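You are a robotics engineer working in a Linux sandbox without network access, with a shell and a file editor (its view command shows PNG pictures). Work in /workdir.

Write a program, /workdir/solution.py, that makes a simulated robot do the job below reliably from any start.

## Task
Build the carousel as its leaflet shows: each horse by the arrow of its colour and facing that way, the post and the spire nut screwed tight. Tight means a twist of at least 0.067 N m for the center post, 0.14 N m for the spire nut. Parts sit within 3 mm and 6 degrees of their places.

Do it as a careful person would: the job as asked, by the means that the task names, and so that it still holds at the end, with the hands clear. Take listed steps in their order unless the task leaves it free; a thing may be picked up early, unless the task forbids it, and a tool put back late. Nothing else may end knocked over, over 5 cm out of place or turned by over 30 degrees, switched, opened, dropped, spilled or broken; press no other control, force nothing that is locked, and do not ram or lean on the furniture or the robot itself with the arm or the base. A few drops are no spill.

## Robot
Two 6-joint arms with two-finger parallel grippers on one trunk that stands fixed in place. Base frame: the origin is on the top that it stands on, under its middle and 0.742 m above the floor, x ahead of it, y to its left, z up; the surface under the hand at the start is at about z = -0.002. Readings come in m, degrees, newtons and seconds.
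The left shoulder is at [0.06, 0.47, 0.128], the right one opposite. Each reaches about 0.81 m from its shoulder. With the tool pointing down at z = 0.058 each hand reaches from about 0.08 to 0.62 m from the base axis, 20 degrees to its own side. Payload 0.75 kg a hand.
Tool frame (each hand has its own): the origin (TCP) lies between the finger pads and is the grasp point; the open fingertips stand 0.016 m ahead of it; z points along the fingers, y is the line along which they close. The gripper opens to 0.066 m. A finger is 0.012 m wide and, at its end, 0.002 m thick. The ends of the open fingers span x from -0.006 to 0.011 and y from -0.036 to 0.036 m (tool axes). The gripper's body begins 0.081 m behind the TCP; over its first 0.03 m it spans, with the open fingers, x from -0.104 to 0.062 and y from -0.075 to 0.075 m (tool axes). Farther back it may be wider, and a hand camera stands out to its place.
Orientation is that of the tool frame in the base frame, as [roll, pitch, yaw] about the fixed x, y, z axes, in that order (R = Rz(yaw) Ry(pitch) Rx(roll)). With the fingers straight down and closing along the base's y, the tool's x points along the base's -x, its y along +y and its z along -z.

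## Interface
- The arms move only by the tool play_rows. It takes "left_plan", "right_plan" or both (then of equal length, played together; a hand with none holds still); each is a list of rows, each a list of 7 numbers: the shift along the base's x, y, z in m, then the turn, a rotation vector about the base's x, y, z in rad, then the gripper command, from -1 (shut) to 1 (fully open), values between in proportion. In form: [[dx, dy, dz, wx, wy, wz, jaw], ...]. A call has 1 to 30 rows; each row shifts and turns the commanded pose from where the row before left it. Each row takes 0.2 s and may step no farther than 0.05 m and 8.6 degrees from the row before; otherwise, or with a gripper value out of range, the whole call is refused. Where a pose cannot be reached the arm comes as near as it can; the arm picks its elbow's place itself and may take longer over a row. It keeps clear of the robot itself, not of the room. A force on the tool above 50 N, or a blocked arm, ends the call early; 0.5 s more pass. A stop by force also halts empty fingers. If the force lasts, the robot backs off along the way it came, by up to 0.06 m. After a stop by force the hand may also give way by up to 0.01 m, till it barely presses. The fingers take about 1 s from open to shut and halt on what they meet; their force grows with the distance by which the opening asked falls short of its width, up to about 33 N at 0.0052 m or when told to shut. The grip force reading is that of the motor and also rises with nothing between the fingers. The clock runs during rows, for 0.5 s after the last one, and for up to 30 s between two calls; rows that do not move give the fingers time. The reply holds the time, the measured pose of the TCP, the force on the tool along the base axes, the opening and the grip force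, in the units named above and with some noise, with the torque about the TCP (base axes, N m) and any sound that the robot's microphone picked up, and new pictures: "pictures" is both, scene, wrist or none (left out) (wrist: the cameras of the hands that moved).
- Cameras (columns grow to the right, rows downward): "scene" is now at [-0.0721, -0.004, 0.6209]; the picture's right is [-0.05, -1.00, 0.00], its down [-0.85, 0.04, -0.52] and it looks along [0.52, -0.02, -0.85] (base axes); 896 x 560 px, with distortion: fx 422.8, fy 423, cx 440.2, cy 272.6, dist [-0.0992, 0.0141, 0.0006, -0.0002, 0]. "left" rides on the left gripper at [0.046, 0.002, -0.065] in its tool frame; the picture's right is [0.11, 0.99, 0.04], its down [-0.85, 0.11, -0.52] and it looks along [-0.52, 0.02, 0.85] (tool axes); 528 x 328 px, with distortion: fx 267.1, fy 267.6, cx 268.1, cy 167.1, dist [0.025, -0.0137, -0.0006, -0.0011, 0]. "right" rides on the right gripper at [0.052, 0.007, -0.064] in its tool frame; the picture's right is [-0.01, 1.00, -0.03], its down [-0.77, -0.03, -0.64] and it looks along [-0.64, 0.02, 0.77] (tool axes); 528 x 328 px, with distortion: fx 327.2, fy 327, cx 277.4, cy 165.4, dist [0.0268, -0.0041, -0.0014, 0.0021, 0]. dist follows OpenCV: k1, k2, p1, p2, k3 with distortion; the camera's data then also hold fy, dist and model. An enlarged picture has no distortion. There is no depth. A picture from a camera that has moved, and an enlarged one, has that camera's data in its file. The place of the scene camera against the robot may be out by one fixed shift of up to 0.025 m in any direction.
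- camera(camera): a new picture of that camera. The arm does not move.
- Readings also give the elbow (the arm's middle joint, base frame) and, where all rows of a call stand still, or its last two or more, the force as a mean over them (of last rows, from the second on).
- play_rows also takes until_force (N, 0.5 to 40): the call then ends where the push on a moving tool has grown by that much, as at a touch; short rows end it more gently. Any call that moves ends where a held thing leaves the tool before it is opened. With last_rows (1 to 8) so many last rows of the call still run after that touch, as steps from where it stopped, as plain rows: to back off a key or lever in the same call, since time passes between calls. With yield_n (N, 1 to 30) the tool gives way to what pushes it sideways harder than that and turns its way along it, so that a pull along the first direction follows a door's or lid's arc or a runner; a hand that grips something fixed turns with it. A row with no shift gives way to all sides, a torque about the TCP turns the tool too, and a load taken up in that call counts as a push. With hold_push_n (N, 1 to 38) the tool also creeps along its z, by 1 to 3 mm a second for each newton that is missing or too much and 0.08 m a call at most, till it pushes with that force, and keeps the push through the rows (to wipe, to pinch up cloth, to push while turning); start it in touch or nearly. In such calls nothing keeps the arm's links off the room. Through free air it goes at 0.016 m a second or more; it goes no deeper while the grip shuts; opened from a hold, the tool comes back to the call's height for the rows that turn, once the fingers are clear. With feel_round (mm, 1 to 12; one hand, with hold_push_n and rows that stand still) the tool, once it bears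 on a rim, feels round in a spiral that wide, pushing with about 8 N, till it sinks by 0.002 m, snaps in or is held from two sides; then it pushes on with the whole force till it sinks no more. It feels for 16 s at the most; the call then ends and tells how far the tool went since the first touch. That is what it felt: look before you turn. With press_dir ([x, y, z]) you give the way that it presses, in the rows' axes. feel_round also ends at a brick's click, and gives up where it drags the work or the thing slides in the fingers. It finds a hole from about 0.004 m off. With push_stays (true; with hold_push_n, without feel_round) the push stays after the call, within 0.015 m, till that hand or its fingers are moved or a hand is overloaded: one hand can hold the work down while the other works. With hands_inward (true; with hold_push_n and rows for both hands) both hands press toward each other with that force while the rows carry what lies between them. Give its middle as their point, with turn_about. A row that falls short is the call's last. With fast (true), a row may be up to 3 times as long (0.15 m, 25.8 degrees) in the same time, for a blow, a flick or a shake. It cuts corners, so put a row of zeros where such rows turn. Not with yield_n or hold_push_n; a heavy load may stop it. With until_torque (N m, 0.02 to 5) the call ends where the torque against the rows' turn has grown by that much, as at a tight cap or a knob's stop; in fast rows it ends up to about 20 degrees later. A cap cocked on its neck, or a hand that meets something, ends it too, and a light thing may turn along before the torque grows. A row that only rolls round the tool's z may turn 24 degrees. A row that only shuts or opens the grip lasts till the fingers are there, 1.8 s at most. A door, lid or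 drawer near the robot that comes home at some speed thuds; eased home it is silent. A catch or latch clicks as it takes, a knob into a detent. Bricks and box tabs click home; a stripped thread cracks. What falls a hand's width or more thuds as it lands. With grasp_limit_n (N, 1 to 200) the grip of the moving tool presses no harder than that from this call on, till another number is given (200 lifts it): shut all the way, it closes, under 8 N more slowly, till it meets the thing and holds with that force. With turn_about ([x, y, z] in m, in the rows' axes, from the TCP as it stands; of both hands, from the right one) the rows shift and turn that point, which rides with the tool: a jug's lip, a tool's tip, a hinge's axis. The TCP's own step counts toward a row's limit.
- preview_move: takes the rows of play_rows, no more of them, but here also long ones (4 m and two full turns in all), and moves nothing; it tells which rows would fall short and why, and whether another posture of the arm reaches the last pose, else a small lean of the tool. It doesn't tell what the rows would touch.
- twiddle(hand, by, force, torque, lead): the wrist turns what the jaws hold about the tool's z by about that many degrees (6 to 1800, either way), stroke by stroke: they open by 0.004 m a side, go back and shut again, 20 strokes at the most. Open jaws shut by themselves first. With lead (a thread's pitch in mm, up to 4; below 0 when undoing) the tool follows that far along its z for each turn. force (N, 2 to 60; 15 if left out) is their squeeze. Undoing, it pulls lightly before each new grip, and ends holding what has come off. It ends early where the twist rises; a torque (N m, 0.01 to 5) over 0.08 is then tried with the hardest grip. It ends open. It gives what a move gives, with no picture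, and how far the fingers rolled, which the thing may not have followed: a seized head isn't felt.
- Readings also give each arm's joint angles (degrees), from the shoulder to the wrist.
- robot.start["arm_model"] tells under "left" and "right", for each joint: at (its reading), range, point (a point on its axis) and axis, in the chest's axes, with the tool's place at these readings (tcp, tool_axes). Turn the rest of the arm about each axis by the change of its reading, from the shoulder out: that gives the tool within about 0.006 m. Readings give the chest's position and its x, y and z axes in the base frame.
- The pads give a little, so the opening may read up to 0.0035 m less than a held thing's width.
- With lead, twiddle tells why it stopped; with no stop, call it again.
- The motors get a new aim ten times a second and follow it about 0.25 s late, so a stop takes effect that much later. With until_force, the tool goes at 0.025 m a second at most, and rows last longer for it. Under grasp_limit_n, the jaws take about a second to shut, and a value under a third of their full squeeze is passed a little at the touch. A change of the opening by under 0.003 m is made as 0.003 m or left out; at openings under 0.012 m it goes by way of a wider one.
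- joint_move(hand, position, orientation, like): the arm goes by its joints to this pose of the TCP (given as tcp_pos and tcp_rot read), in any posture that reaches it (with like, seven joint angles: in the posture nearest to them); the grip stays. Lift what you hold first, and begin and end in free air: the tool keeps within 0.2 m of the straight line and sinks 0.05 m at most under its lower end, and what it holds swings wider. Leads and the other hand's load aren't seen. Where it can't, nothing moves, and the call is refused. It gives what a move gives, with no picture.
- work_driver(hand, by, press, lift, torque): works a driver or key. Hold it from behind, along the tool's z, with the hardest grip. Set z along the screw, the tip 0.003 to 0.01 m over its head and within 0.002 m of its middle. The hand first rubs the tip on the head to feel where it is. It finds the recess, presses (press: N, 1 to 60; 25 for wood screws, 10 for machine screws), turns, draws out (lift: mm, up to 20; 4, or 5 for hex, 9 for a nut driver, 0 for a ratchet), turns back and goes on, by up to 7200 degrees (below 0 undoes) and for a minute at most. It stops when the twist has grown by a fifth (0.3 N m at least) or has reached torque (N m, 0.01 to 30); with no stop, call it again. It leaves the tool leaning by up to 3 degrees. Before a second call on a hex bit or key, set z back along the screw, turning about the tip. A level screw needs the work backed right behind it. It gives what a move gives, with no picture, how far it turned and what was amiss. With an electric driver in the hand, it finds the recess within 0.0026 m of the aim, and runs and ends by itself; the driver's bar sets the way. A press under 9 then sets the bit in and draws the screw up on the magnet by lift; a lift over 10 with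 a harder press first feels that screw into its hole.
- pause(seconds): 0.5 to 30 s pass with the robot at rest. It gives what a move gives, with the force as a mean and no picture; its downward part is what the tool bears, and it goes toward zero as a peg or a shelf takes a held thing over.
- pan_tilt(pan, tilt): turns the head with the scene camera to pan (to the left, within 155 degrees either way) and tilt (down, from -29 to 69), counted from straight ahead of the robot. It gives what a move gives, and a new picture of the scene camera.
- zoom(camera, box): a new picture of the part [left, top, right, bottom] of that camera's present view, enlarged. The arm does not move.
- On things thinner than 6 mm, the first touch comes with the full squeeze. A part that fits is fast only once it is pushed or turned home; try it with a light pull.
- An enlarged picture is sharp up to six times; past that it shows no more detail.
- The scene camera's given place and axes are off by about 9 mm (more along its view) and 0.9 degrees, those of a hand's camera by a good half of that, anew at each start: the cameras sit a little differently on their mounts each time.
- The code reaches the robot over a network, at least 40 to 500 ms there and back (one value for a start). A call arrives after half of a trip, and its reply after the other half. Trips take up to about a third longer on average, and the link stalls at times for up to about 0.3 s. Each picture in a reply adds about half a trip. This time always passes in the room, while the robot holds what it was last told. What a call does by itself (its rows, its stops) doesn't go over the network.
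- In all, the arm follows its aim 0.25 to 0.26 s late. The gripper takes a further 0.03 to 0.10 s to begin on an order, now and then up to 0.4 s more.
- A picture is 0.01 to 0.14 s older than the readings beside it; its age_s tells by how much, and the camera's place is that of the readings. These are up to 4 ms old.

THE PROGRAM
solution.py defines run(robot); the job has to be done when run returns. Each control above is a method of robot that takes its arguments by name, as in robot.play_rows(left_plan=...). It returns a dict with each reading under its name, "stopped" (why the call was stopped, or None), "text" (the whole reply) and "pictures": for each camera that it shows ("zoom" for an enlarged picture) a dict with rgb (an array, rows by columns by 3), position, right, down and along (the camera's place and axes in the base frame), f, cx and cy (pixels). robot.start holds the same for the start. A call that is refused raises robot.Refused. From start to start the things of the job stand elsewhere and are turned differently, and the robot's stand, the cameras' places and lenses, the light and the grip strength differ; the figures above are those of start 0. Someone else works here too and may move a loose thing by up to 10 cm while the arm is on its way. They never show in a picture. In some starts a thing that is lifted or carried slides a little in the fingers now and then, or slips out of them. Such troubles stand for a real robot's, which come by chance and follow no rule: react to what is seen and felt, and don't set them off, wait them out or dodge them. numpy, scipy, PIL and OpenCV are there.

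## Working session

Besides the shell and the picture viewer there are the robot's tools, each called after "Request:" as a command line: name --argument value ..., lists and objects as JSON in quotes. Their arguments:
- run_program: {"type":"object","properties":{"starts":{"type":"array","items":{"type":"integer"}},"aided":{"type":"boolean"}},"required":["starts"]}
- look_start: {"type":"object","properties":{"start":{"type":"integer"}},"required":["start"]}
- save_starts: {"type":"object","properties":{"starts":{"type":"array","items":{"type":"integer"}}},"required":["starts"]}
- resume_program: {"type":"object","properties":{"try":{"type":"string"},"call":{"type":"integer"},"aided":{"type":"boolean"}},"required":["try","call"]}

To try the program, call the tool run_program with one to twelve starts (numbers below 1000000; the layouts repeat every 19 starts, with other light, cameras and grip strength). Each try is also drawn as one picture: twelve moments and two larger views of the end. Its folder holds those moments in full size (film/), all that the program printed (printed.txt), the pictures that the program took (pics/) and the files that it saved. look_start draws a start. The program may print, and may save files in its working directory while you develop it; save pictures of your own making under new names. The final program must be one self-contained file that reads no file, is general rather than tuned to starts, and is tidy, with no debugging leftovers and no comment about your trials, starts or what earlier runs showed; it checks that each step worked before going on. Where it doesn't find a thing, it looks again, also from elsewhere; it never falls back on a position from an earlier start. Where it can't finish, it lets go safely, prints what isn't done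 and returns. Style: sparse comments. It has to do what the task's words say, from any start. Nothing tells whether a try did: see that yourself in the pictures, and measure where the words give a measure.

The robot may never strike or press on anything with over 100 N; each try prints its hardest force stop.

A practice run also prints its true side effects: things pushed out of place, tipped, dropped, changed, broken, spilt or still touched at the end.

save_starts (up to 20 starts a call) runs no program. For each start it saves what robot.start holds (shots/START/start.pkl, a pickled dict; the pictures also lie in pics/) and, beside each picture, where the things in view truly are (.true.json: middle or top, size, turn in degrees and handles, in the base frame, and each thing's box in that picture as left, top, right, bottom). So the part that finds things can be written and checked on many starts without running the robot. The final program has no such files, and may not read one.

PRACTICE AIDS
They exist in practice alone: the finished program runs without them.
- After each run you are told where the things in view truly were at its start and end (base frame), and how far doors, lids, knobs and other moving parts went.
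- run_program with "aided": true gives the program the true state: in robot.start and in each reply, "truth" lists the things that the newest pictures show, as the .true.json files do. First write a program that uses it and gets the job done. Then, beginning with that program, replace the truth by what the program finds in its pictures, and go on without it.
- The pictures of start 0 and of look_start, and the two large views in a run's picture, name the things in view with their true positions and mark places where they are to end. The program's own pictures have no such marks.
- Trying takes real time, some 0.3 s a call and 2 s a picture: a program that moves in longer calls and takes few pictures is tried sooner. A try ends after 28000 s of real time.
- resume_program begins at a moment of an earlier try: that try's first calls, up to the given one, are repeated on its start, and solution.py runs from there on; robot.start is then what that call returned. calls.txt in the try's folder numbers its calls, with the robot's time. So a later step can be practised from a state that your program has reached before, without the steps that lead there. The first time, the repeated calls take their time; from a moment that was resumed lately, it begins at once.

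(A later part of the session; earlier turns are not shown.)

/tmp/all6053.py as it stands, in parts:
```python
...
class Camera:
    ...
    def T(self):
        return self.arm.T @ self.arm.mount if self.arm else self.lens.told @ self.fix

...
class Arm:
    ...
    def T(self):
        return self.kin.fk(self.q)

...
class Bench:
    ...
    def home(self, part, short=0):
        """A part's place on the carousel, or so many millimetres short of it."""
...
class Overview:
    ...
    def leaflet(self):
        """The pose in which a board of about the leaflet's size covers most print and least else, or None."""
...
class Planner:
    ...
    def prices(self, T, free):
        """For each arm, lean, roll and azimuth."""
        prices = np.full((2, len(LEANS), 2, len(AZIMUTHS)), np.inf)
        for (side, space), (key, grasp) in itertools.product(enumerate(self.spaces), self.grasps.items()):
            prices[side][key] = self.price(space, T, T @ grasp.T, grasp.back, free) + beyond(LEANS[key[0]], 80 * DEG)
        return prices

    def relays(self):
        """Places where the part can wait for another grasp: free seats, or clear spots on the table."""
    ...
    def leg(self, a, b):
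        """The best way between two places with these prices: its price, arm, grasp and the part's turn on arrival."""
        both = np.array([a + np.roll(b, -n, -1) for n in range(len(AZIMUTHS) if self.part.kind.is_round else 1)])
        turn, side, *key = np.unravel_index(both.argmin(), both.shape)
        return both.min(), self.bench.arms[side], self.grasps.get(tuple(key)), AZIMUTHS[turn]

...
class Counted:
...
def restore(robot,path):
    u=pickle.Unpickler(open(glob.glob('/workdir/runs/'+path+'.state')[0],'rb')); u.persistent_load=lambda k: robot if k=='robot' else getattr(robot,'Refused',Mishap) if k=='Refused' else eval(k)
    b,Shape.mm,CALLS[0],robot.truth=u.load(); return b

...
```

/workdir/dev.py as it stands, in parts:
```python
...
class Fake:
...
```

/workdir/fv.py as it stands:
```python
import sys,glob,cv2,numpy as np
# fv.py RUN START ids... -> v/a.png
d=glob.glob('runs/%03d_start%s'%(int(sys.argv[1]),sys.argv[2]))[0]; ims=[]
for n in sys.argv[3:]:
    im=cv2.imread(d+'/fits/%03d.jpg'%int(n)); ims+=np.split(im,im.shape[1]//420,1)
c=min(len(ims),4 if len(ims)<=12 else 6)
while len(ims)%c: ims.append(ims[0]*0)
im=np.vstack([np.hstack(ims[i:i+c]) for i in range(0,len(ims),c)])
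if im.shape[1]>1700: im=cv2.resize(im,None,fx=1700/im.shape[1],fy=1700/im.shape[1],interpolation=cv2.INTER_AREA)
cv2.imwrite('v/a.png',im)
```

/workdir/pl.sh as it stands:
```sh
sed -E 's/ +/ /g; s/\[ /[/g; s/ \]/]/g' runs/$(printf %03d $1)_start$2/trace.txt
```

```bash
cd /workdir && python3 lg.py 33 9 | cut -c1-900
```

```text
c59 scene [#24 0.94 n331 st2] [14.93 26.26 -4.24 -0.01 -0.01 1.77] 1.00 ==c59 cal t 186 cpu 17 M:green#28 51 M:green#30 53 M:green#32 54 M:green#34 48 M:green#36 49 M:green#38 47
c74 COMPARE scale 1.006 base -6,-11,-2/-1; disc 3,1,-0/0; canopy 2,0,-1/0; rack -0,0,-3/0; green -1,2,-4/-1; pink -1,0,-3/-0; black 0,-1,-2/-1; yellow 0,-0,-2/-0; blue 0,0,-3/-0; white -0,1,-3/-0; holder 5,3,-7/0; post 3,2,-6/1; drum -2,1,-0/0; collar 3,0,-1/0; nut 2,2,-0/0; leaflet -14,3,3/2 ==c74 seen t 186 cpu 31
c79 plan post 0.59 right lean 40  loc#49 82/13(-2 2 5 -1 -0 0) gap15.0 g#52 80/85/85(-2.0 -.2 25.6) g#54 85/77/86(.5 1.6 7.0) t1.7 g#56 84/77/85(-1.1 2.2 7.1) t2.4 g#58 86/79/81(2.3 .3 7.1) t1.6 g#60 85/79/80(1.9 .6 7.0) g#62 84/78/81(2.2 1.6 7.0) g#64 82/77/79(-.3 .0 2.4) t2.0 g#66 84/75(.3 -.1 -1.0) g#68 81/71/83(.3 -.2 -1.0)
c164 strokes 0.69 1 [ 0. 0. 285. 135.] m#70 90/53/87(.0 -.0 .1) g#71 77/75/74(-.2 .1 4.4) .06 g#73 83/81(-.4 .1 3.8) .05 m#74 90/54(.9 -.6 -.9) g#75 82/81(-.5 .1 3.3) .07 g#77 77/81(-.5 .1 2.8) -.04 g#79 81/81(-.5 .1 2.3) .02 g#81 80/80(-.5 .1 1.8) .03 g#83 78/78(-.6 .1 1.4) .03 g#85 82/78(-.6 .1 .8) .03 .06 .08 .01 .03 .05 .05 .06 .09 .25
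c251 screwed [3.32 2.83 2.33 1.83 1.39 0.81] ==c251 post t 576 cpu 49
c261 plan green horse 0.52 left lean 30  loc#102 53/13(10 -0 1 0 0 -2) gap2.6 g#105 50/72/56(-5.1 2.9 33.5) t2.5 R11 g#107 56/73/51(.3 -.7 9.1) g#109 54/69/52(2.5 -1.9 9.9) g#111 60/70/56(.3 -.6 8.9) g#113 55/64/56(.0 -.4 5.2) g#115 56/73(.1 -.6 -.5) g#117 59/71/63(.1 -.5 -.1) ==c324 green t 711 cpu 59
c336 plan pink horse 0.65 left lean 30  loc#126 57/69(-1 3 1 0 -0 1) gap2.4 g#129 64/55/0(-2.4 -1.4 25.1) t2.3 R3 g#131 64/57/0(.1 -2.1 10.0) g#133 68/56/0(-.0 -.2 5.3) g#135 66/60(.2 -.3 -.1) g#137 66/62/62(.1 -.3 -.1) ==c371 pink t 804 cpu 69
c383 plan black horse 0.90 right lean 10  loc#146 67/60(0 3 1 0 -0 0) gap2.6 m#147 0/64(2.1 -1.6 -.0) g#149 59/50/57(.2 -3.3 23.1) R3 g#151 65/48/56(-.6 .1 3.7) g#153 67/52(-.7 .2 .8) g#155 68/53/59(-.4 -.0 .4) ==c415 black t 900 cpu 78
c425 plan yellow horse 0.28 right lean 20  loc#162 66/63(-0 3 2 0 -0 -0) gap2.7 g#165 51/51/56(-2.1 -5.3 19.6) g#167 51/51/53(-.4 -.1 4.7) g#169 56/49(-.3 .2 .4) t2.0 g#171 53/53/56(-.2 .3 .1) ==c460 yellow t 999 cpu 89
c472 plan blue horse 1.13 right lean 50  loc#179 69/63(-3 1 5 0 -0 1) gap2.6 g#182 56/45/56(-1.0 -.8 27.2) t2.2 g#184 59/48/61(.2 .0 4.2) g#186 64/50(-.1 -.1 .2) g#188 65/47/62(.0 -.2 -.2) ==c505 blue t 1097 cpu 99
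c515 plan white horse 2.15 left lean 40  loc#194 68/16(3 -4 2 1 1 2) gap2.1 m#195 92/21(-1.8 .7 -.1) m#196 93/21/0(.1 .0 .0) m#197 92/18/0(.1 -.0 .0) g#198 0/37/43(1.1 1.1 27.2) R8
c535 MISHAP the white horse isn't where it should be
c546 plan white horse 1.13 left lean 40  m#202 92/22(1.0 -.6 -.0) m#203 92/19/0(.1 -.1 -.0) m#204 93/18/0(.1 -.1 -.0) g#205 0/34/42(-1.8 2.9 28.5) t4.8 R7
c555 MISHAP the white horse isn't where it should be
c565 plan white horse 1.16 left lean 40  m#208 91/56(-.7 -2.7 .0) m#209 92/51/0(.1 -.0 .1) g#210 0/32/55(-3.3 3.3 27.8) t5.2 R5
c574 MISHAP the white horse isn't where it should be
c584 plan white horse 1.24 left lean 40  m#213 88/57(.1 -2.0 -.1) m#214 88/54/0(.0 .1 .2) g#215 0/31/54(-2.7 2.6 28.2) t4.9 R5
c593 MISHAP the white horse isn't where it should be
c603 plan white horse 1.13 left lean 40  m#218 92/22(.4 -.4 -.0) m#219 93/22/0(.1 -.1 .0) m#220 93/20/0(.1 -.1 .0) g#221 0/31/50(-1.7 .7 24.6) t2.5 R5
c612 MISHAP the white horse isn't where it should be
c622 plan white horse 1.15 left lean 40  m#224 92/23(.3 -.3 .0) m#225 93/22/0(.1 -.1 -.0) m#226 92/23/0(.3 -.3 -.1) g#227 0/19/51(-1.4 .4 26.1) t2.1 R5
c631 MISHAP the white horse isn't where it should be
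c634 ERROR Traceback (most recent call last):
```

```bash
cd /workdir && python3 fv.py 33 9 194 195 197 198 210 && sh pl.sh 33 9 | grep -E "#19[4-8]"
```

```text
c519 locate [#194 0.68 0.16 n134 st4] [3.03 -4.07 1.74 1.28 0.96 1.93] [0.28 0.34 0.64]
c531 marks [#195 0.92 0.21 n134 st2] [-1.83 0.67 -0.07] [1.68 0.1 0.41] [-1.11 -0.08 -0.35]
c535 marks [#196 0.93 0.21 0.00 n124 st0] [0.06 0.03 0.04] [0.08 -0.05 -0.09] [-0.13 0.5 -0.05] [0. 0. 0.]
c535 marks [#197 0.92 0.18 0.00 n122 st0] [0.07 -0.01 0.03] [0.07 -0.01 -0.08] [-1.16 -0.67 0.55] [0. 0. 0.]
c535 gauge [#198 0.00 0.37 0.43 n133 st6] [0.3 1.9 2.11 2.05 -0.17 -8.38] at [1.12 1.06 27.2] tilt 1.1
```

View /workdir/v/a.png

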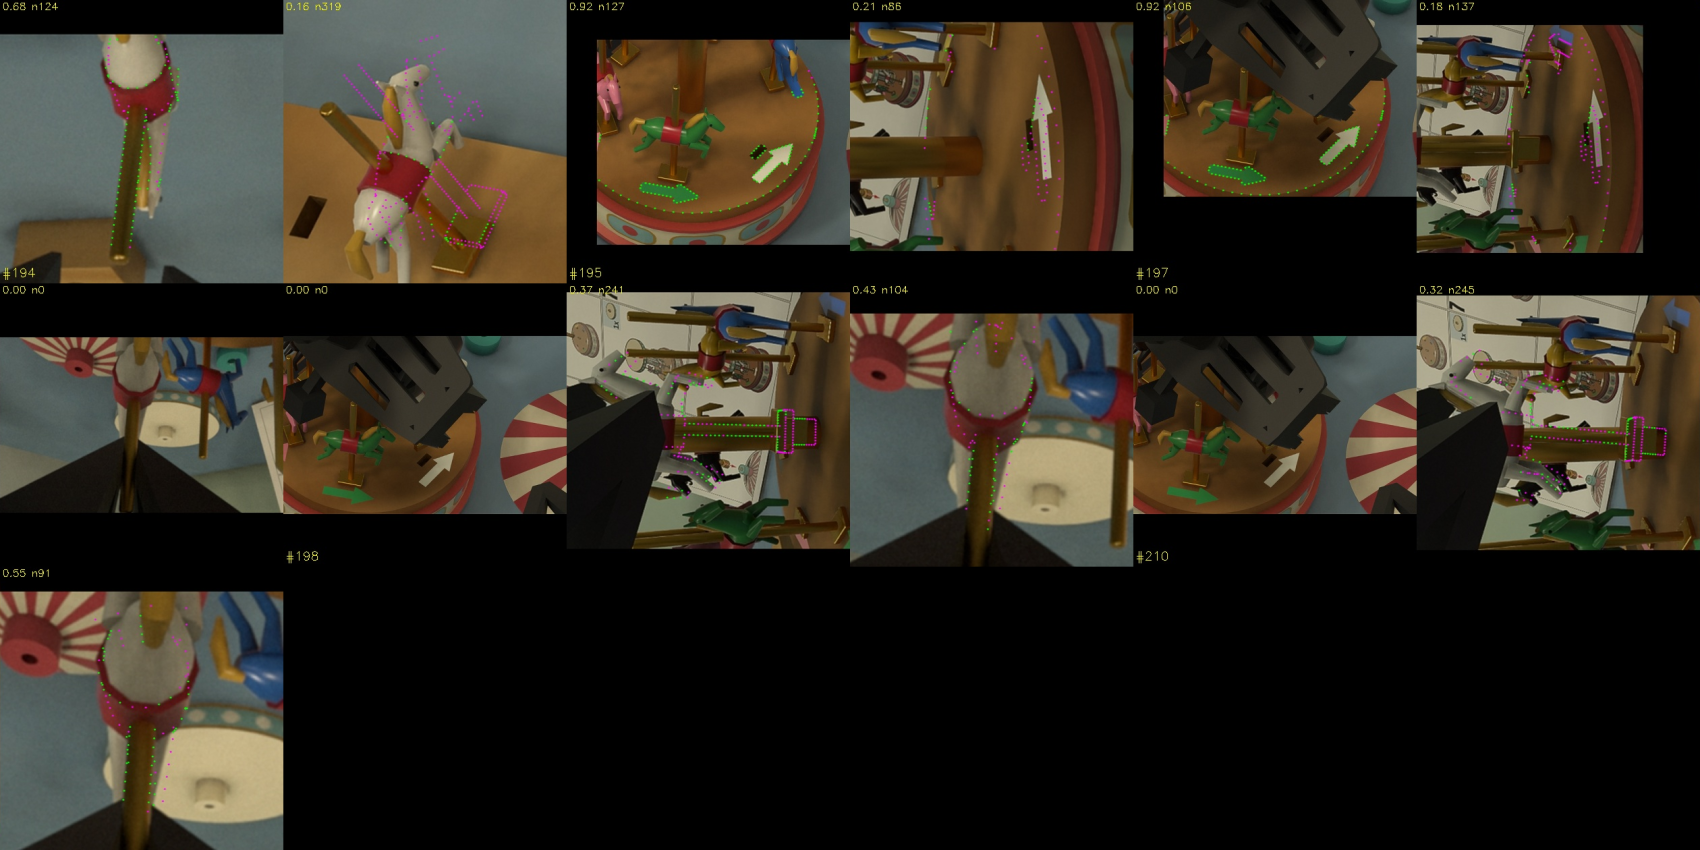

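```bash
cd /workdir && python3 lg.py 33 2 | cut -c1-1100
```

```text
c59 scene [#24 0.93 n328 st0] [ 2.12 -18.54 -5.68 -0.02 0.02 0.29] 1.00 ==c59 cal t 169 cpu 16 M:green#28 31 M:green#30 45 M:green#32 50 M:green#34 49 M:green#36 43 M:green#38 47
c74 COMPARE scale 1.001 base 3,-3,-0/-0; disc 1,1,1/0; canopy 3,0,-1/0; rack 0,1,0/1; green 1,-0,-2/-1; pink 0,-1,1/-0; black -0,-2,2/-0; yellow 1,-1,-0/-1; blue -1,-3,4/-0; white 2,-0,-3/-1; holder 3,1,-5/-0; post 3,0,-5/0; drum 1,-1,-0/0; collar 1,0,-1/1; nut 3,-1,-1/0; leaflet -7,10,1/-2 ==c74 seen t 169 cpu 31
c79 plan post 0.34 right lean 30  loc#49 82/88(0 0 2 0 -1 0) gap15.1 g#52 83/78/70(2.2 .8 28.0) g#54 83/82/74(.2 .1 3.0) g#56 80/84(-.7 .2 1.2) g#58 84/87(-.8 .3 1.2) g#60 84/84(-1.0 .4 1.5) g#62 83/85/75(-.6 .1 .8)
c118 strokes 0.63 1 [ 0. 0. 285. 135.] g#65 81/73/75(-.1 .1 4.2) .02 g#67 88/80(-.5 .2 4.5) -.02 g#69 87/83(-.6 .2 4.2) -.04 g#71 86/79(-.6 .2 3.6) -.02 g#73 87/82(-.6 .3 3.2) .01 g#75 91/82(-.7 .3 2.9) -.02 g#77 90/81(-.7 .3 2.2) -.00 g#79 87/79(-.7 .3 1.7) -.01 g#81 90/81(-.7 .2 1.0) .06 m#82 4/7(-.1 .2 -.0) m#83 7/8(5.2 2.5 -2.1)
c194 MISHAP the base isn't where it was M:base#85 16 M:nut#88 27 M:nut#90 6 M:nut#91 10 M:nut#92 12 M:nut#93 14
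c211 strokes 0.77 1 [ 10. 0. 315. 165.] g#96 81/81/79(.0 .0 -.7) .08 .09 .04 .09 .12 .19 .19 .13 .13 .22
c267 screwed [-0.72] ==c267 post t 513 cpu 57 M:nut#110 5 M:nut#111 13 M:nut#112 8 M:nut#113 13
c278 plan green horse 0.64 left lean 20  loc#114 59/0(2 5 1 2 0 0) gap2.5 g#117 53/59/52(-.4 1.4 29.7) g#119 50/56/55(.1 -.1 5.8) g#121 56/64(-.4 .1 -.5) g#123 59/66/60(-.2 .1 -.3) ==c309 green t 584 cpu 70 M:nut#129 4 M:nut#130 10 M:nut#131 13 M:nut#132 14
c321 plan pink horse 0.46 left lean 20  loc#133 49/63(-1 3 2 2 -0 0) gap2.3 m#135 87/86/41(.0 .0 .0) g#136 52/56/42(-1.7 -3.1 31.4) t1.9 R3 g#138 46/54/51(1.2 -2.2 9.9) g#140 53/56/47(.1 -.1 6.1) g#142 55/54(-.1 -.3 -.0) m#143 89/83/13(.0 -.0 .0) g#144 52/56/28(.0 -.2 -.1) ==c362 pink t 673 cpu 86 M:nut#150 4 M:nut#151 15 M:nut#152 13 M:nut#153 13
c376 plan black horse 0.58 left lean 30  loc#154 64/11(-9 4 2 3 -1 1) gap2.5 g#157 56/56/63(-6.5 3.0 33.9) t1.7 g#159 61/56/59(.5 -2.3 10.2) m#160 91/79/53(.1 .0 .0) g#161 64/54/63(.3 .5 4.2) g#163 73/60(.5 -.1 -.1) g#165 63/63/64(.2 -.2 .0) ==c418 black t 764 cpu 99 M:nut#172 4 M:nut#173 13 M:nut#174 8 M:nut#175 13
c431 plan yellow horse 1.10 right lean 40  loc#176 56/55(1 2 2 1 -0 0) gap2.5 m#178 87/64/11(.1 .2 -.2) g#179 51/43/28(-.7 -6.0 23.8) t2.0 g#181 52/50/51(-.2 -.1 5.6) g#183 56/56(-.2 -.1 -.1) g#185 56/59/50(-.2 -.2 -.3) ==c470 yellow t 851 cpu 113 M:nut#193 5 M:nut#194 15 M:nut#195 14 M:nut#196 14
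c486 plan blue horse 3.74 left lean 0 relay loc#197 60/59(2 4 1 2 -0 0) gap2.5 g#200 54/64/59(-1.2 -.4 25.8) g#202 67/63/59(.4 -.3 4.7) g#204 63/66(.3 -.7 .2) g#206 68/70/64(.4 -.7 .2) M:nut#211 4 M:nut#212 21 M:nut#213 13 M:nut#214 14
c531 plan blue horse 0.73 right lean 20  loc#215 61/0(2 0 1 -0 0 -1) gap2.5 g#218 56/52/52(.6 -2.9 25.4) g#220 54/55/51(-.5 -.3 4.5) g#222 56/55(-.1 .3 -.1) g#224 63/56/54(.0 .2 -.2) ==c569 blue t 1025 cpu 150 M:nut#231 1 M:nut#232 23 M:nut#233 10 M:nut#234 13
c583 plan white horse 0.14 right lean 20  loc#235 62/65(1 2 2 2 -0 1) gap2.5 g#238 56/52/47(-.9 .6 26.3) g#240 59/60/52(.3 -.2 3.1) g#242 60/64(.4 -.1 -.0) t1.7 g#244 61/63/53(.1 -.0 -.1) ==c621 white t 1107 cpu 162 M:nut#251 5 M:nut#252 11 M:nut#253 14 M:nut#254 14
c634 plan drum 0.36 right lean 30  loc#255 83/77(-1 -1 -1 -0 -0 0) gap38.0 g#258 79/49/79(-1.6 3.8 186.9) g#260 75/49/77(.3 .3 100.7) g#262 72/48(.2 -.2 -.8) g#264 76/52/81(.5 -.0 -1.0) ==c667 drum t 1187 cpu 172 M:nut#272 4 M:nut#273 10 M:nut#274 14 M:nut#275 20
c681 plan disc 0.09 right lean 10  loc#276 67/78(-3 -1 -1 0 0 -0) gap20.2 g#279 54/78/66(2.4 2.1 95.8) g#281 56/78/65(.5 .3 76.5) g#283 61/72(.9 1.1 .6) g#285 49/66/57(.3 .1 .0) ==c716 disc t 1263 cpu 183 M:green#290 51 M:black#292 0 M:yellow#293 0 M:blue#294 0 M:drum#297 0 M:collar#298 0 M:nut#299 5 M:nut#300 15 M:nut#301 14 M:nut#302 16
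c737 plan canopy 0.10 right lean 10  loc#303 71/5(-10 7 -3 1 1 -0) gap22.7 m#304 45/74(-.6 -1.1 .0) g#306 84/68/72(-2.2 1.6 80.2) g#308 87/77/72(.3 -.1 58.8) g#310 64/61(.9 .3 -.6) g#312 67/66/56(.8 .4 -.7) ==c767 canopy t 1334 cpu 195 M:canopy#316 52 M:green#317 52 M:pink#318 48 M:black#319 0 M:yellow#320 0 M:blue#321 0 M:drum#324 0 M:collar#325 0 M:nut#326 5 M:nut#327 11 M:nut#328 14 M:nut#329 20
c787 plan collar 0.29 right lean 20  loc#330 81/0(-3 2 1 -0 0 -0) gap28.6 m#331 42/73(1.5 .0 -.0) m#332 48/73/53(-.0 -.0 .0) g#333 15/76/51(-1.0 -.1 33.8) m#334 53/77/47(-.1 -.0 .0) g#335 7/70/50(-.3 1.5 21.1) m#336 52/76/46(.1 .2 .0) g#337 18/69/50(-.1 -.5 20.7) g#339 21/74/54(-1.1 -.8 20.7) m#340 54/80/45(-.0 -.3 .0) g#341 16/65/52(-.2 2.3 19.6) m#342 53/73/40(.1 .1 .0) g#343 13/71/51(-.2 .2 20.8) m#344 50/75/42(-.0 -.1 .0) g#345 9/69/50(-.3 1.1 20.9) m#346 53/75/42(-.0 .1 .0) g#347 14/68/53(-1.0 .1 20.9) m#348 53/75/46(.0 -.0 .0) g#349 16/73/50(-.9 -.3 20.9) m#350 49/74/41(.1 .0 .0) g#351 12/70/51(1.2 1.2 20.8) m#352 54/74/47(.1 -.1 .0) g#353 8/69/50(-1.2 1.6 20.9) m#354 50/75/44(-.0 .0 .0) g#355 14/72/51(.7 .0 20.9) m#356 50/75/47(-.1 .1 .0) g#357 7/67/51(.4 1.6 20.9)
c884 MISHAP the collar doesn't go in M:blue#360 0 M:nut#361 4 M:nut#362 14 M:nut#363 13 M:nut#364 13
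c897 plan collar 0.02 right lean 20  m#365 49/71(.2 .1 .0) m#366 53/72/44(-.0 .0 .0) g#367 56/80/48(-.5 -2.6 32.6) m#368 55/73/45(-.1 -.3 .0) g#369 7/68/52(-.2 4.0 17.4) m#370 53/70/49(-.1 .2 .0) g#371 12/65/52(-.4 .1 20.9) m#372 51/70/47(-.1 .0 .0) g#373 13/63/48(.2 -.3 20.8) m#374 51/70/53(.2 .1 .0) g#375 6/73/50(.3 1.0 21.0) m#376 54/69/44(-.1 -.1 .0) g#377 14/71/48(-1.3 -.3 20.9) m#378 54/70/44(.0 -.1 .0) g#379 11/71/50(-.3 .2 21.0) m#380 55/70/49(.0 -.1 .0) g#381 8/65/52(-.5 1.5 21.1) m#382 51/68/44(.1 .2 .0) g#383 11/67/51(.4 -1.1 21.1) m#384 51/69/52(-.1 -.1 .0) g#385 9/72/51(.8 .8 21.0) m#386 54/71/55(.1 .2 .0) g#387 5/62/52(-1.5 .4 20.9)
c972 MISHAP the collar isn't where it should be M:nut#390 5 M:nut#391 12 M:nut#392 21 M:nut#393 10
c984 plan collar 0.02 right lean 20  m#394 50/69(.1 -.4 .0) m#395 54/67/24(.0 -.0 .0) g#396 60/68/49(.6 -4.0 32.6) m#397 54/68/24(-.2 -.1 .0) g#398 30/84/48(-.2 1.8 14.8) m#399 50/63(-.1 -.5 .0) g#400 63/87(.1 .6 .1) m#401 45/61/9(.1 .8 .0) m#402 44/60/34(.1 .9 .0) g#403 84/90/88(-.0 1.1 .1) ==c1009 collar t 1626 cpu 233 M:canopy#406 35 M:canopy#409 33 M:canopy#410 28 M:canopy#411 0 M:canopy#412 12 M:canopy#413 28 M:nut#414 4 M:nut#415 14 M:nut#416 13 M:nut#417 11 M:canopy#418 0 M:canopy#419 26 M:canopy#420 41
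c1034 MISHAP no hand can bring the nut to its place M:nut#424 0 M:canopy#425 32 M:canopy#426 21 M:canopy#427 25 M:canopy#428 0 M:canopy#429 0
c1045 MISHAP no hand can bring the nut to its place M:nut#432 0 M:canopy#433 32 M:canopy#434 18 M:canopy#435 0 M:canopy#436 17 M:canopy#437 10
c1056 MISHAP no hand can bring the nut to its place M:nut#440 0 M:canopy#441 33 M:canopy#442 19 M:canopy#443 26 M:canopy#444 0 M:canopy#445 15
c1067 MISHAP no hand can bring the nut to its place M:nut#448 0 M:canopy#449 35 M:canopy#450 0 M:canopy#451 23 M:canopy#452 18 M:canopy#453 0
c1078 MISHAP no hand can bring the nut to its place M:nut#456 0 M:canopy#457 34 M:canopy#458 0 M:canopy#459 19 M:canopy#460 21 M:canopy#461 0
c1089 MISHAP no hand can bring the nut to its place
c1091 ERROR Traceback (most recent call last):
```

```bash
cd /workdir && sh pl.sh 33 2 | sed -n '/#81/,/#96/p' | cut -c1-220; cat runs/033_start2/printed.txt | tail -20; ls runs/033_start2 runs/033_start2/film; python3 fv.py 33 2 82 85 88 335 406
```

```text
c187 gauge [#81 0.90 0.81 n182 st0] [0.01 -0.02 -0.64 -0.04 0.01 -0.] at [-0.72 0.25 1.03] tilt 1.0
c190 turn [-5.65 7.84 5.08] tw 0.06 gap 0.0
c194 marks [#82 0.04 0.07 n20 st0] [-0.08 0.19 -0.04] [0.14 -0.04 -0.2] [-0.01 0.26 0.06]
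c194 marks [#83 0.07 0.08 n24 st16] [5.2 2.52 -2.09] [0.65 -0.17 -0.88] [0.08 2.24 0.18]
c194 MISHAP the base isn't where it was
c202 spun [#84 0.15 n33 st1] 0.13 16.05
c203 match base [#85 0.16 n81 st5] [264.87 -88.25 49.74] yaw 28
c204 match holder [#86 0.90 n202 st0] [229. 101.57 -19.53] yaw 48
c205 match collar [#87 0.74 n95 st0] [356.26 -177.19 -9.45] yaw 0
c206 match nut [#88 0.27 n50 st0] [383.37 -109.41 0.25] yaw 82
c206 suggest base 0.64 [266.33 -90. 15.43]
c207 match base [#89 0.87 n477 st0] [275.53 -89.89 48.84] yaw 22
c207 arrows [3 1 2 3 4 5] [1.9 1.07 1.04 0.8 0.69 0.91] 0
c207 suggest nut 0.23 [-45.01 354.55 0.49]
c208 match nut [#90 0.06 n9 st0] [-58.83 370.15 1.52] yaw 143
c208 suggest nut 0.22 [-19.88 354.15 0.49]
c209 match nut [#91 0.10 n16 st0] [1. 370.38 1.68] yaw 47
c209 suggest nut 0.22 [73.15 354.58 0.49]
c210 match nut [#92 0.12 n16 st0] [77.3 354.35 1.42] yaw -101
c210 suggest nut 0.21 [39.84 354.91 0.49]
c211 match nut [#93 0.14 n19 st0] [46.42 354.22 1.46] yaw -99
c211 strokes 0.77 1 [10. 0. 315. 165.]
c214 marks [#94 0.90 0.79 n380 st0] [-0.51 -0.19 -0.] [0.65 0.27 -0.12] [-0.56 -0.7 -0.52]
c219 marks [#95 0.90 0.80 0.90 n458 st0] [0.19 -0.07 -0.02] [0.1 -0.04 -0.32] [0.75 0.98 0.47] [1.5 -0.02 -0.73]
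c219 gauge [#96 0.81 0.81 0.79 n411 st0] [0.73 -0.31 -1.76 0.09 0.35 -0.01] at [0.03 0.01 -0.72] tilt 0.8
Trying again: the base isn't where it was.
Trying again: the collar doesn't go in.
Trying again: the collar isn't where it should be.
Trying again: no hand can bring the nut to its place.
Trying again: no hand can bring the nut to its place.
Trying again: no hand can bring the nut to its place.
Trying again: no hand can bring the nut to its place.
Trying again: no hand can bring the nut to its place.
 in install
    arm, grasp, turn, place = Planner(bench, part).way(goal)
                              ~~~~~~~~~~~~~~~~~~~~~~~~^^^^^^
  File "solution.py", line 1742, in way
    raise Mishap(f"no hand can bring the {part.name} to its place")
<run_path>.Mishap: no hand can bring the nut to its place

['post', 'green horse', 'pink horse', 'black horse', 'yellow horse', 'blue horse', 'white horse', 'drum', 'disc', 'canopy', 'collar']
runs/033_start2:
black.state
blue.state
cal.state
calls.txt
canopy.state
collar.state
disc.state
drum.state
film
film.png
fits
fits.pkl
green.state
log.pkl
pics
pink.state
post.state
printed.txt
seen.state
solution.py
trace.txt
white.state
wire.pkl
yellow.state

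runs/033_start2/film:
00_0s.png
01_59s.png
02_152s.png
03_362s.png
04_592s.png
05_777s.png
06_953s.png
07_1199s.png
08_1417s.png
09_1638s.png
10_1692s.png
11_1727s.png
```

View /workdir/v/a.png

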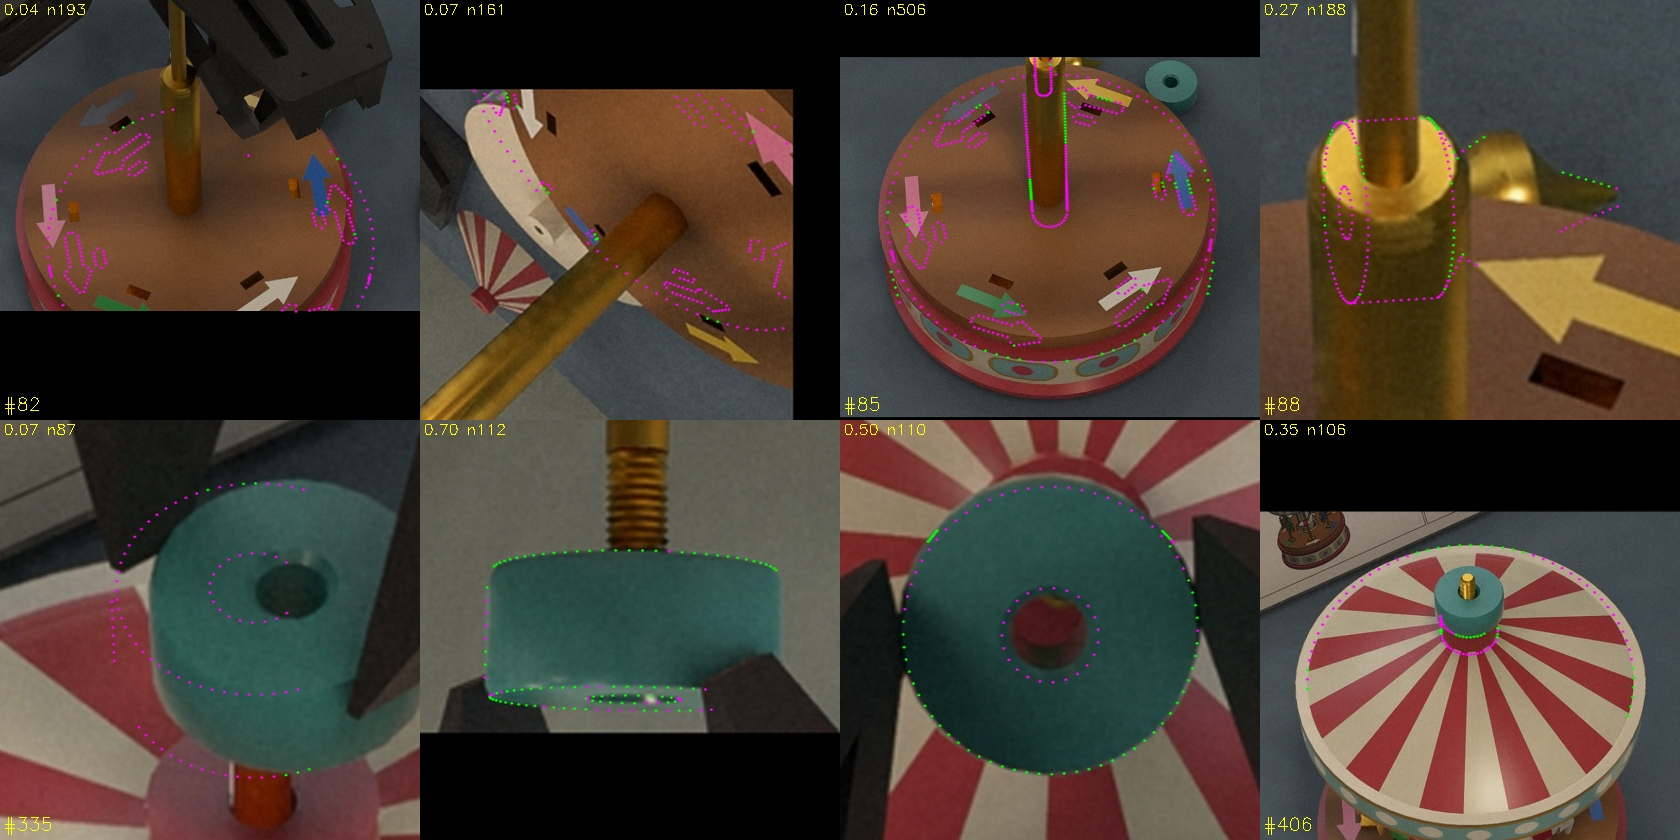

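View /workdir/runs/033_start2/film.png

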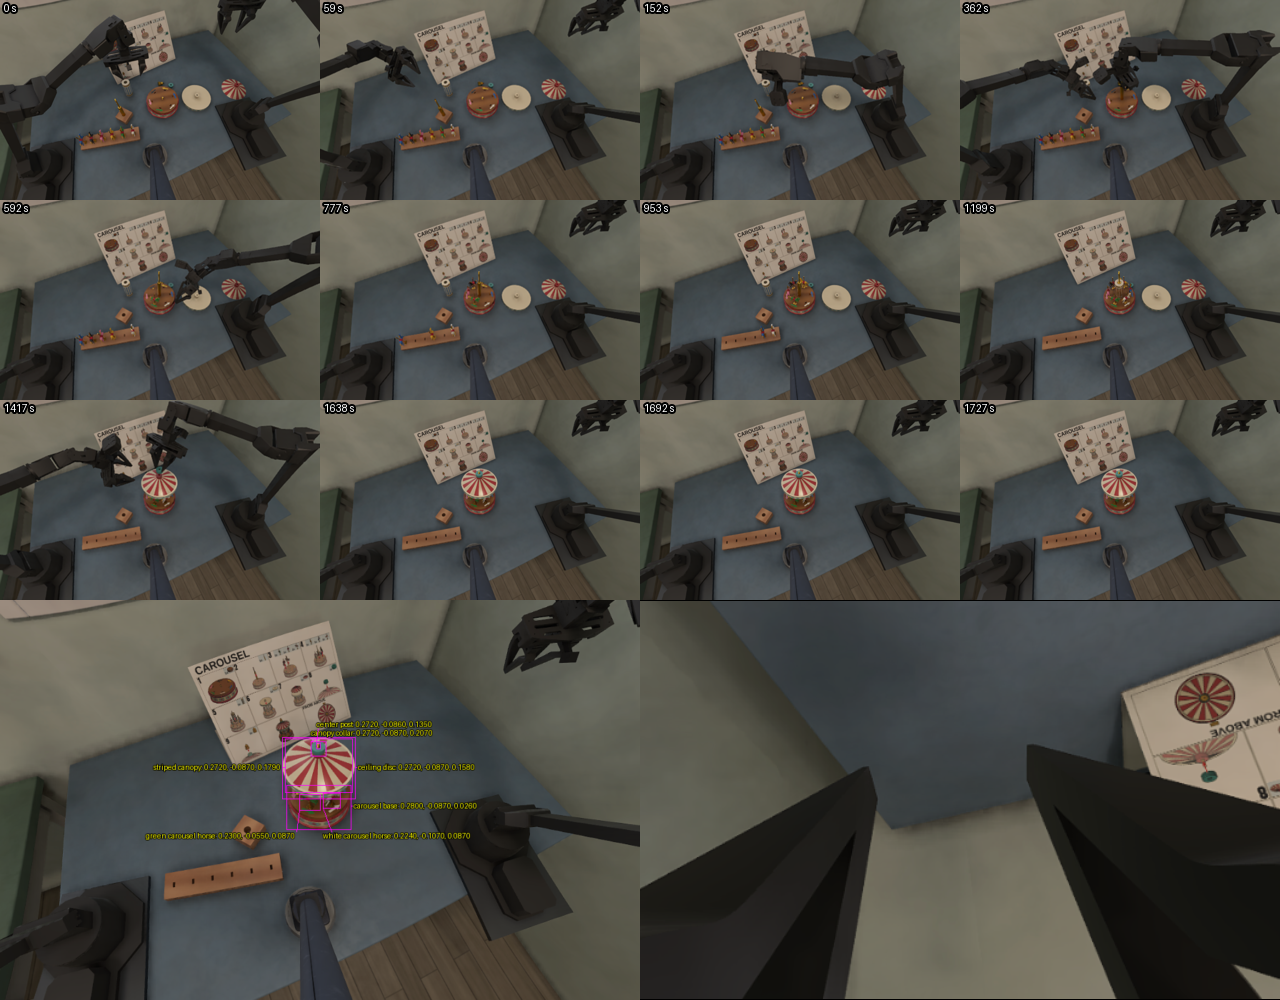

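```bash
cd /workdir
cat t3.py; cat sug.py; python3 lg.py 33 0 | grep -E "strokes|screwed|nut" | cut -c1-1500; python3 lg.py 33 33 | grep -E "strokes|screwed" | cut -c1-700
```

```text
from dev import *
D=pickle.load(open('cals.pkl','rb'))
def run(S,s,extra,show=False):
    b=Bench(Fake(s)); T0=pose(rz(yaw_of(S[-1]['T'])),S[-1]['T'][:3,3]); b.things['base'].T=T0; c=Calibration(b); E=len(extra)*6
    sp=np.r_[Calibration.SPREAD,np.tile(np.concatenate([np.ones(6)*w for f,w in extra]+[[]]),2)]
    for e in S: e['L']=np.linalg.cholesky(c.weights(e['cam'],e['spread'])).T; e['w']=b.arms[e['i']].kin.weight(e['read']); e['F']=np.reshape([f(e) for f,w in extra],(-1,6))
    def miss(x,e):
        a=x[5+18*e['i']:][:18]; y=x[41+E*e['i']:][:E].reshape(-1,6); k=b.arms[e['i']].kin
        return offset(c.place(x),k.fk(e['read']+a[6:12]+a[12:]*e['w']+(y*e['F']).sum(0))@nudged(e['bracket'],a[:6])@pose(e['seen'][:3,:3],e['seen'][:3,3]*(1+x[4])))
    r=least_squares(lambda u:np.r_[u,np.concatenate([e['L']@miss(u*sp,e) for e in S])],np.zeros(len(sp)),method='lm'); x=r.x*sp
    if show:
        for e in S: print(e['i'],(e['read']/DEG).round(),e['w'],mmdeg(miss(x,e)).round(1))
        for i in (0,1): a=x[5+18*i:][:18]; print(mmdeg(a[:6]),a[6:12]/DEG,a[12:]/DEG,x[41+E*i:][:E]/DEG)
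    return 2*r.cost
if __name__=='__main__':
  for (n,s),S in D.items():
    print(n,s,*['%s %.0f'%(k,run(S,s,ex)) for k,ex in dict(none=[],gsign=[(lambda e:np.tanh(e['w']/.1),DEG)],way=[(lambda e:np.sign(e['read']-e['prev']),.5*DEG)],lin=[(lambda e:e['read'],DEG)],sin=[(lambda e:np.sin(e['read']),DEG),(lambda e:np.cos(e['read']),DEG)]).items()],flush=True)

from dev import *
import dev
dev.trace=lambda *a: SC.append(a[2]) if 'suggest' in a[0] else None
SC=[]; IMS=[]
class F2(Fake):
    def camera(s,camera): return {'pictures':{camera:s.start['pictures'][camera]}}
for n in map(int,sys.argv[1:]):
    b=Bench(F2(n)); f,Shape.mm=true_poses(b); b.table=f.table
    v=b.scene.lens; th=json.load(open(f'shots/{n}/pics/000_scene.true.json'))['things']
    th=[t for t in th if t['name'] in('canopy collar','spire nut','post holder','ceiling disc','mirror drum') and 'box' in t]
    C=np.array([t['centre'] for t in th]); B=np.array([np.reshape(t['box'],(2,2)).mean(0) for t in th])
    x=least_squares(lambda x:np.r_[(v.project(C,shifted(v.told,x))-B).ravel(),x*100],np.zeros(3)).x; b.scene.fix=inv(v.told)@shifted(v.told,x)
    s=Survey(b); o=Overview(b,b.scene); s.fence(o); out=[]; t0=time.time()
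    for k in ['base','leaflet','rack','holder','disc','canopy','drum','collar','nut']:
        t=b.things[k]; tr=f.things[k]; SC.clear()
        if k=='leaflet':
            t.found=s.on_level(t,o,0,0); out.append('L'+(str(mmdeg(offset(np.eye(4),inv(tr.T)@t.T))[[0,1,5]].round()) if t.found and tr.found else str(t.found))); continue
        if not tr.found:
            t.T=next(o.suggest(t,*s.built(t),b.table))[0]; t.found=True; continue
        mid=apply(tr.T,filling(s.built(t)[0],apply(inv(t.T),t.points()),80)[0].mean(0))
        for r,(T,m) in enumerate(itertools.islice(o.suggest(t,*s.built(t),b.table),8)):
            if norm(m-mid)<.015+.2*norm(tr.points()-mid).max() and abs(tilt_of(T)-tilt_of(tr.T))<.2: (r or norm(m-mid)>.013+.02*(k=='leaflet') or SC[-1]<.4) and out.append('%s%s %d %.2f'%(k[:3],'!'*r,norm(m-mid)*1000,SC[-1])); break
        else: out.append(k.upper())
        if k==os.environ.get('K'):
            im=(o.view.rgb*.6+np.dstack([o.maps[...,0]*150,0*o.maps[...,0],(1-o.maps[...,1])*70])).clip(0,255).astype(np.uint8)
            for r,(T,m) in enumerate(itertools.islice(o.suggest(t,*s.built(t),b.table),4)): cv2.polylines(im,[cv2.convexHull(o.view.project(apply(T,filling(t.kind.shape,apply(inv(t.T),t.points()))[1])).astype(np.int32))],True,(0,255,0) if r==0 else (255,255,0))
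            IMS.append(cv2.resize(im,(600,375),interpolation=cv2.INTER_AREA)); save('a',grid(IMS[:],3))
        for q in [k]+(HORSES if k=='rack' else ['post'] if k=='holder' else []): b.things[q].T=f.things[q].T; b.things[q].found=f.things[q].found
    print(n,' | '.join(out),'%.0fs'%(time.time()-t0),flush=True)
c73 COMPARE scale 1.004 base 2,3,2/0; disc 1,0,1/0; canopy -1,0,1/0; rack 3,1,-2/-1; green 3,1,-1/-1; pink 3,1,-2/-0; black 2,0,-0/-1; yellow 3,2,-3/-1; blue 2,0,-1/-1; white 4,3,-4/-1; holder 5,2,-6/-1; post 3,1,-4/1; drum 4,0,-1/0; collar 3,-1,-1/0; nut 5,-2,-2/0; leaflet -6,1,-2/-2 ==c73 seen t 161 cpu 28
c122 strokes 1.66 0 [ 30. 0. 165. 75.] g#63 81/69/75(.1 .0 3.7) -.15 g#65 94/81(.4 .1 2.6) -.19 g#67 93/85(.6 .1 1.9) -.01 g#69 94/80(.6 .1 1.7) -.06 g#71 93/86(.8 .1 1.1) -.08 g#73 93/84(.7 .1 .8) -.09 -.10 -.13 -.08 -.02 -.01 g#81 94/86(.8 .1 .6) -.12 -.09 -.13 -.05 -.11 -.08 g#89 95/86(.8 .1 .2) -.05 -.12 -.08 -.07 -.07 -.07 g#97 93/89(.8 .1 -.2) -.12 -.13 -.08 -.13 -.06 -.12 g#105 94/83(.8 .1 -.5) -.11 -.08 -.11 -.16 -.09 -.11 g#113 95/84(.8 .1 -.5) -.07 -.12 -.10 -.04 .02 .09 g#121 93/80(.8 .1 -.5) .08 .03 .01 -.00 .12 .08 m#128 92/81(-.1 .2 -3.5) g#129 95/80(.8 .1 -.5) .05 .00 .01 .08 .08 .07 m#136 91/81(.3 -2.1 -3.9) g#137 95/84(.8 .1 -.5)
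c311 screwed [-0.17 -0.54 -0.54 -0.54 -0.54 -0.54] ==c311 post t 501 cpu 66
c764 plan nut 4.11 right lean 90  loc#319 69/72(-4 -0 1 -0 -1 0) gap23.0 g#322 72/76/62(-.7 -.7 15.4) g#324 73/73/71(-.5 -1.0 -.5) g#326 71/74/66(.4 1.0 1.2) g#328 72/73/69(-.5 -.9 -.5) g#330 71/71/70(-.2 -.4 -.5) g#332 74/75(-.3 -.5 -.4) g#334 75/73/72(-.3 -.6 -.5)
c813 strokes 2.61 0 [ 40. 0. 150. 75.] g#337 0/74/76(-.4 -.6 6.9) -.15 g#339 0/76(-.4 -.3 6.8) -.20 g#341 0/78(-.4 -.0 6.5) -.13 g#343 0/76(-.4 .2 6.2) -.17 g#345 0/74(-.3 .3 6.0) -.19 g#347 0/74(-.3 .4 5.8) -.10 g#349 0/77(-.4 .5 5.6) -.16 m#350 0/75(2.3 -.9 .0) g#351 0/77(-.3 .4 5.3) -.14 g#353 0/77(-.3 .5 5.2) -.12 g#355 0/76(-.4 .5 4.9) -.14 g#357 0/76(-.5 .5 4.7) -.13 g#359 0/74(-.5 .5 4.5) -.12 g#361 0/76(-.6 .4 4.3) -.11 g#363 0/77(-.6 .4 4.1) -.17 g#365 0/76(-.5 .4 3.9) -.17 g#367 0/76(-.5 .3 3.7) -.17 g#369 0/76(-.5 .3 3.5) -.19 g#371 0/77(-.5 .2 3.3) -.10 g#373 0/77(-.6 .1 3.1) -.16 g#375 0/80(-.5 .1 2.8) -.08 g#377 0/78(-.7 .0 2.6) -.16 m#378 0/78(2.1 .3 -.0) g#379 0/78(-.7 -.2 2.4) -.07 g#381 0/79(-.8 -.3 2.2) -.11 g#383 0/80(-.8 -.4 2.0) -.14 g#385 0/81(-.8 -.5 1.9) -.10 g#387 0/80(-.9 -.6 1.6) -.15 g#389 0/79(-.8 -.6 1.5) -.19 g#391 0/79(-.9 -.6 1.3) -.08 g#393 0/80(-.9 -.6 1.0) -.17 g#395 0/76(-.9 -.6 .8) -.16 g#397 0/79(-.5 -.9 .6) -.12 s76/0.13
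c1043 screwed [1.64 1.46 1.27 1.03 0.82 0.64] ==c1043 nut t 1694 cpu 167
c299 strokes 0.60 1 [ 0. 0. 300. 150.] g#122 90/67/81(.1 .1 3.9) .02 m#123 90/72(-1.5 -3.0 1.1) g#124 94/82(-.0 .0 2.9) .04 g#126 96/85(-.1 .0 2.4) .03 g#128 95/86(-.0 .0 1.8) .06 g#130 95/85(-.0 -.0 1.3) .06 g#132 95/85(-.0 .0 .7) .03 .07 .02 .02 .01 .01 .10 .07 .25
c374 screwed [3.86 2.94 2.36 1.76 1.28 0.69] ==c374 post t 744 cpu 66
```

```bash
cd /workdir && sh pl.sh 33 2 | grep -E "match nut" | awk '$5>0.4' | cut -c1-200; cat > t.py <<'E'
from dev import *
import dev
j=restore(Counted(Fake(2)),'033_start2/collar'); b=j.bench; n=b.things['nut']
j0=restore(Counted(Fake(2)),'033_start2/seen'); n.T=j0.bench.things['nut'].T; n.found=True
print(n.T, b.things['base'].T[:3,3], b.leaflet.T)
for lf in (True,False):
    b.leaflet.found=lf
    p=Planner(b,n); a=p.prices(n.T,0); g=b.home(n,7); c=p.prices(g.T,g.free)
    print(a.min((2,3))); print(c.min((2,3))); print(p.leg(a,c)[0], len(p.relays()))
E
python3 t.py
```

```text
c74 match nut [#44 0.79 n163 st0] [381.66 -108.95 -0.13] yaw 85
c1033 match nut [#421 0.81 n94 st0] [381.17 -108.94 2.93] yaw 91
[[ 0.01  1.    0.02  0.38]
 [ 0.15  0.01 -0.99 -0.11]
 [-0.99  0.01 -0.15 -0.  ]
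 [ 0.    0.    0.    1.  ]] [ 0.28 -0.09  0.05] [[ 0.96 -0.26  0.    0.49]
 [ 0.26  0.96  0.   -0.06]
 [ 0.    0.    1.   -0.01]
 [ 0.    0.    0.    1.  ]]
[[inf inf inf inf inf inf inf inf inf inf inf]
 [inf inf inf inf inf inf inf inf inf inf inf]]
[[ inf  inf  inf 2.18 0.86 0.93 0.84 1.29 1.84 5.8   inf]
 [1.22 0.3  0.08 0.19 0.34 0.54 0.81 1.17 1.7  5.67  inf]]
inf 15
[[inf inf inf inf inf inf inf inf inf inf inf]
 [inf inf inf inf inf inf inf inf inf inf inf]]
[[ inf  inf  inf 2.18 0.86 0.93 0.84 1.29 1.84 5.8   inf]
 [1.22 0.3  0.08 0.19 0.34 0.54 0.81 1.17 1.7  5.67  inf]]
inf 15
```

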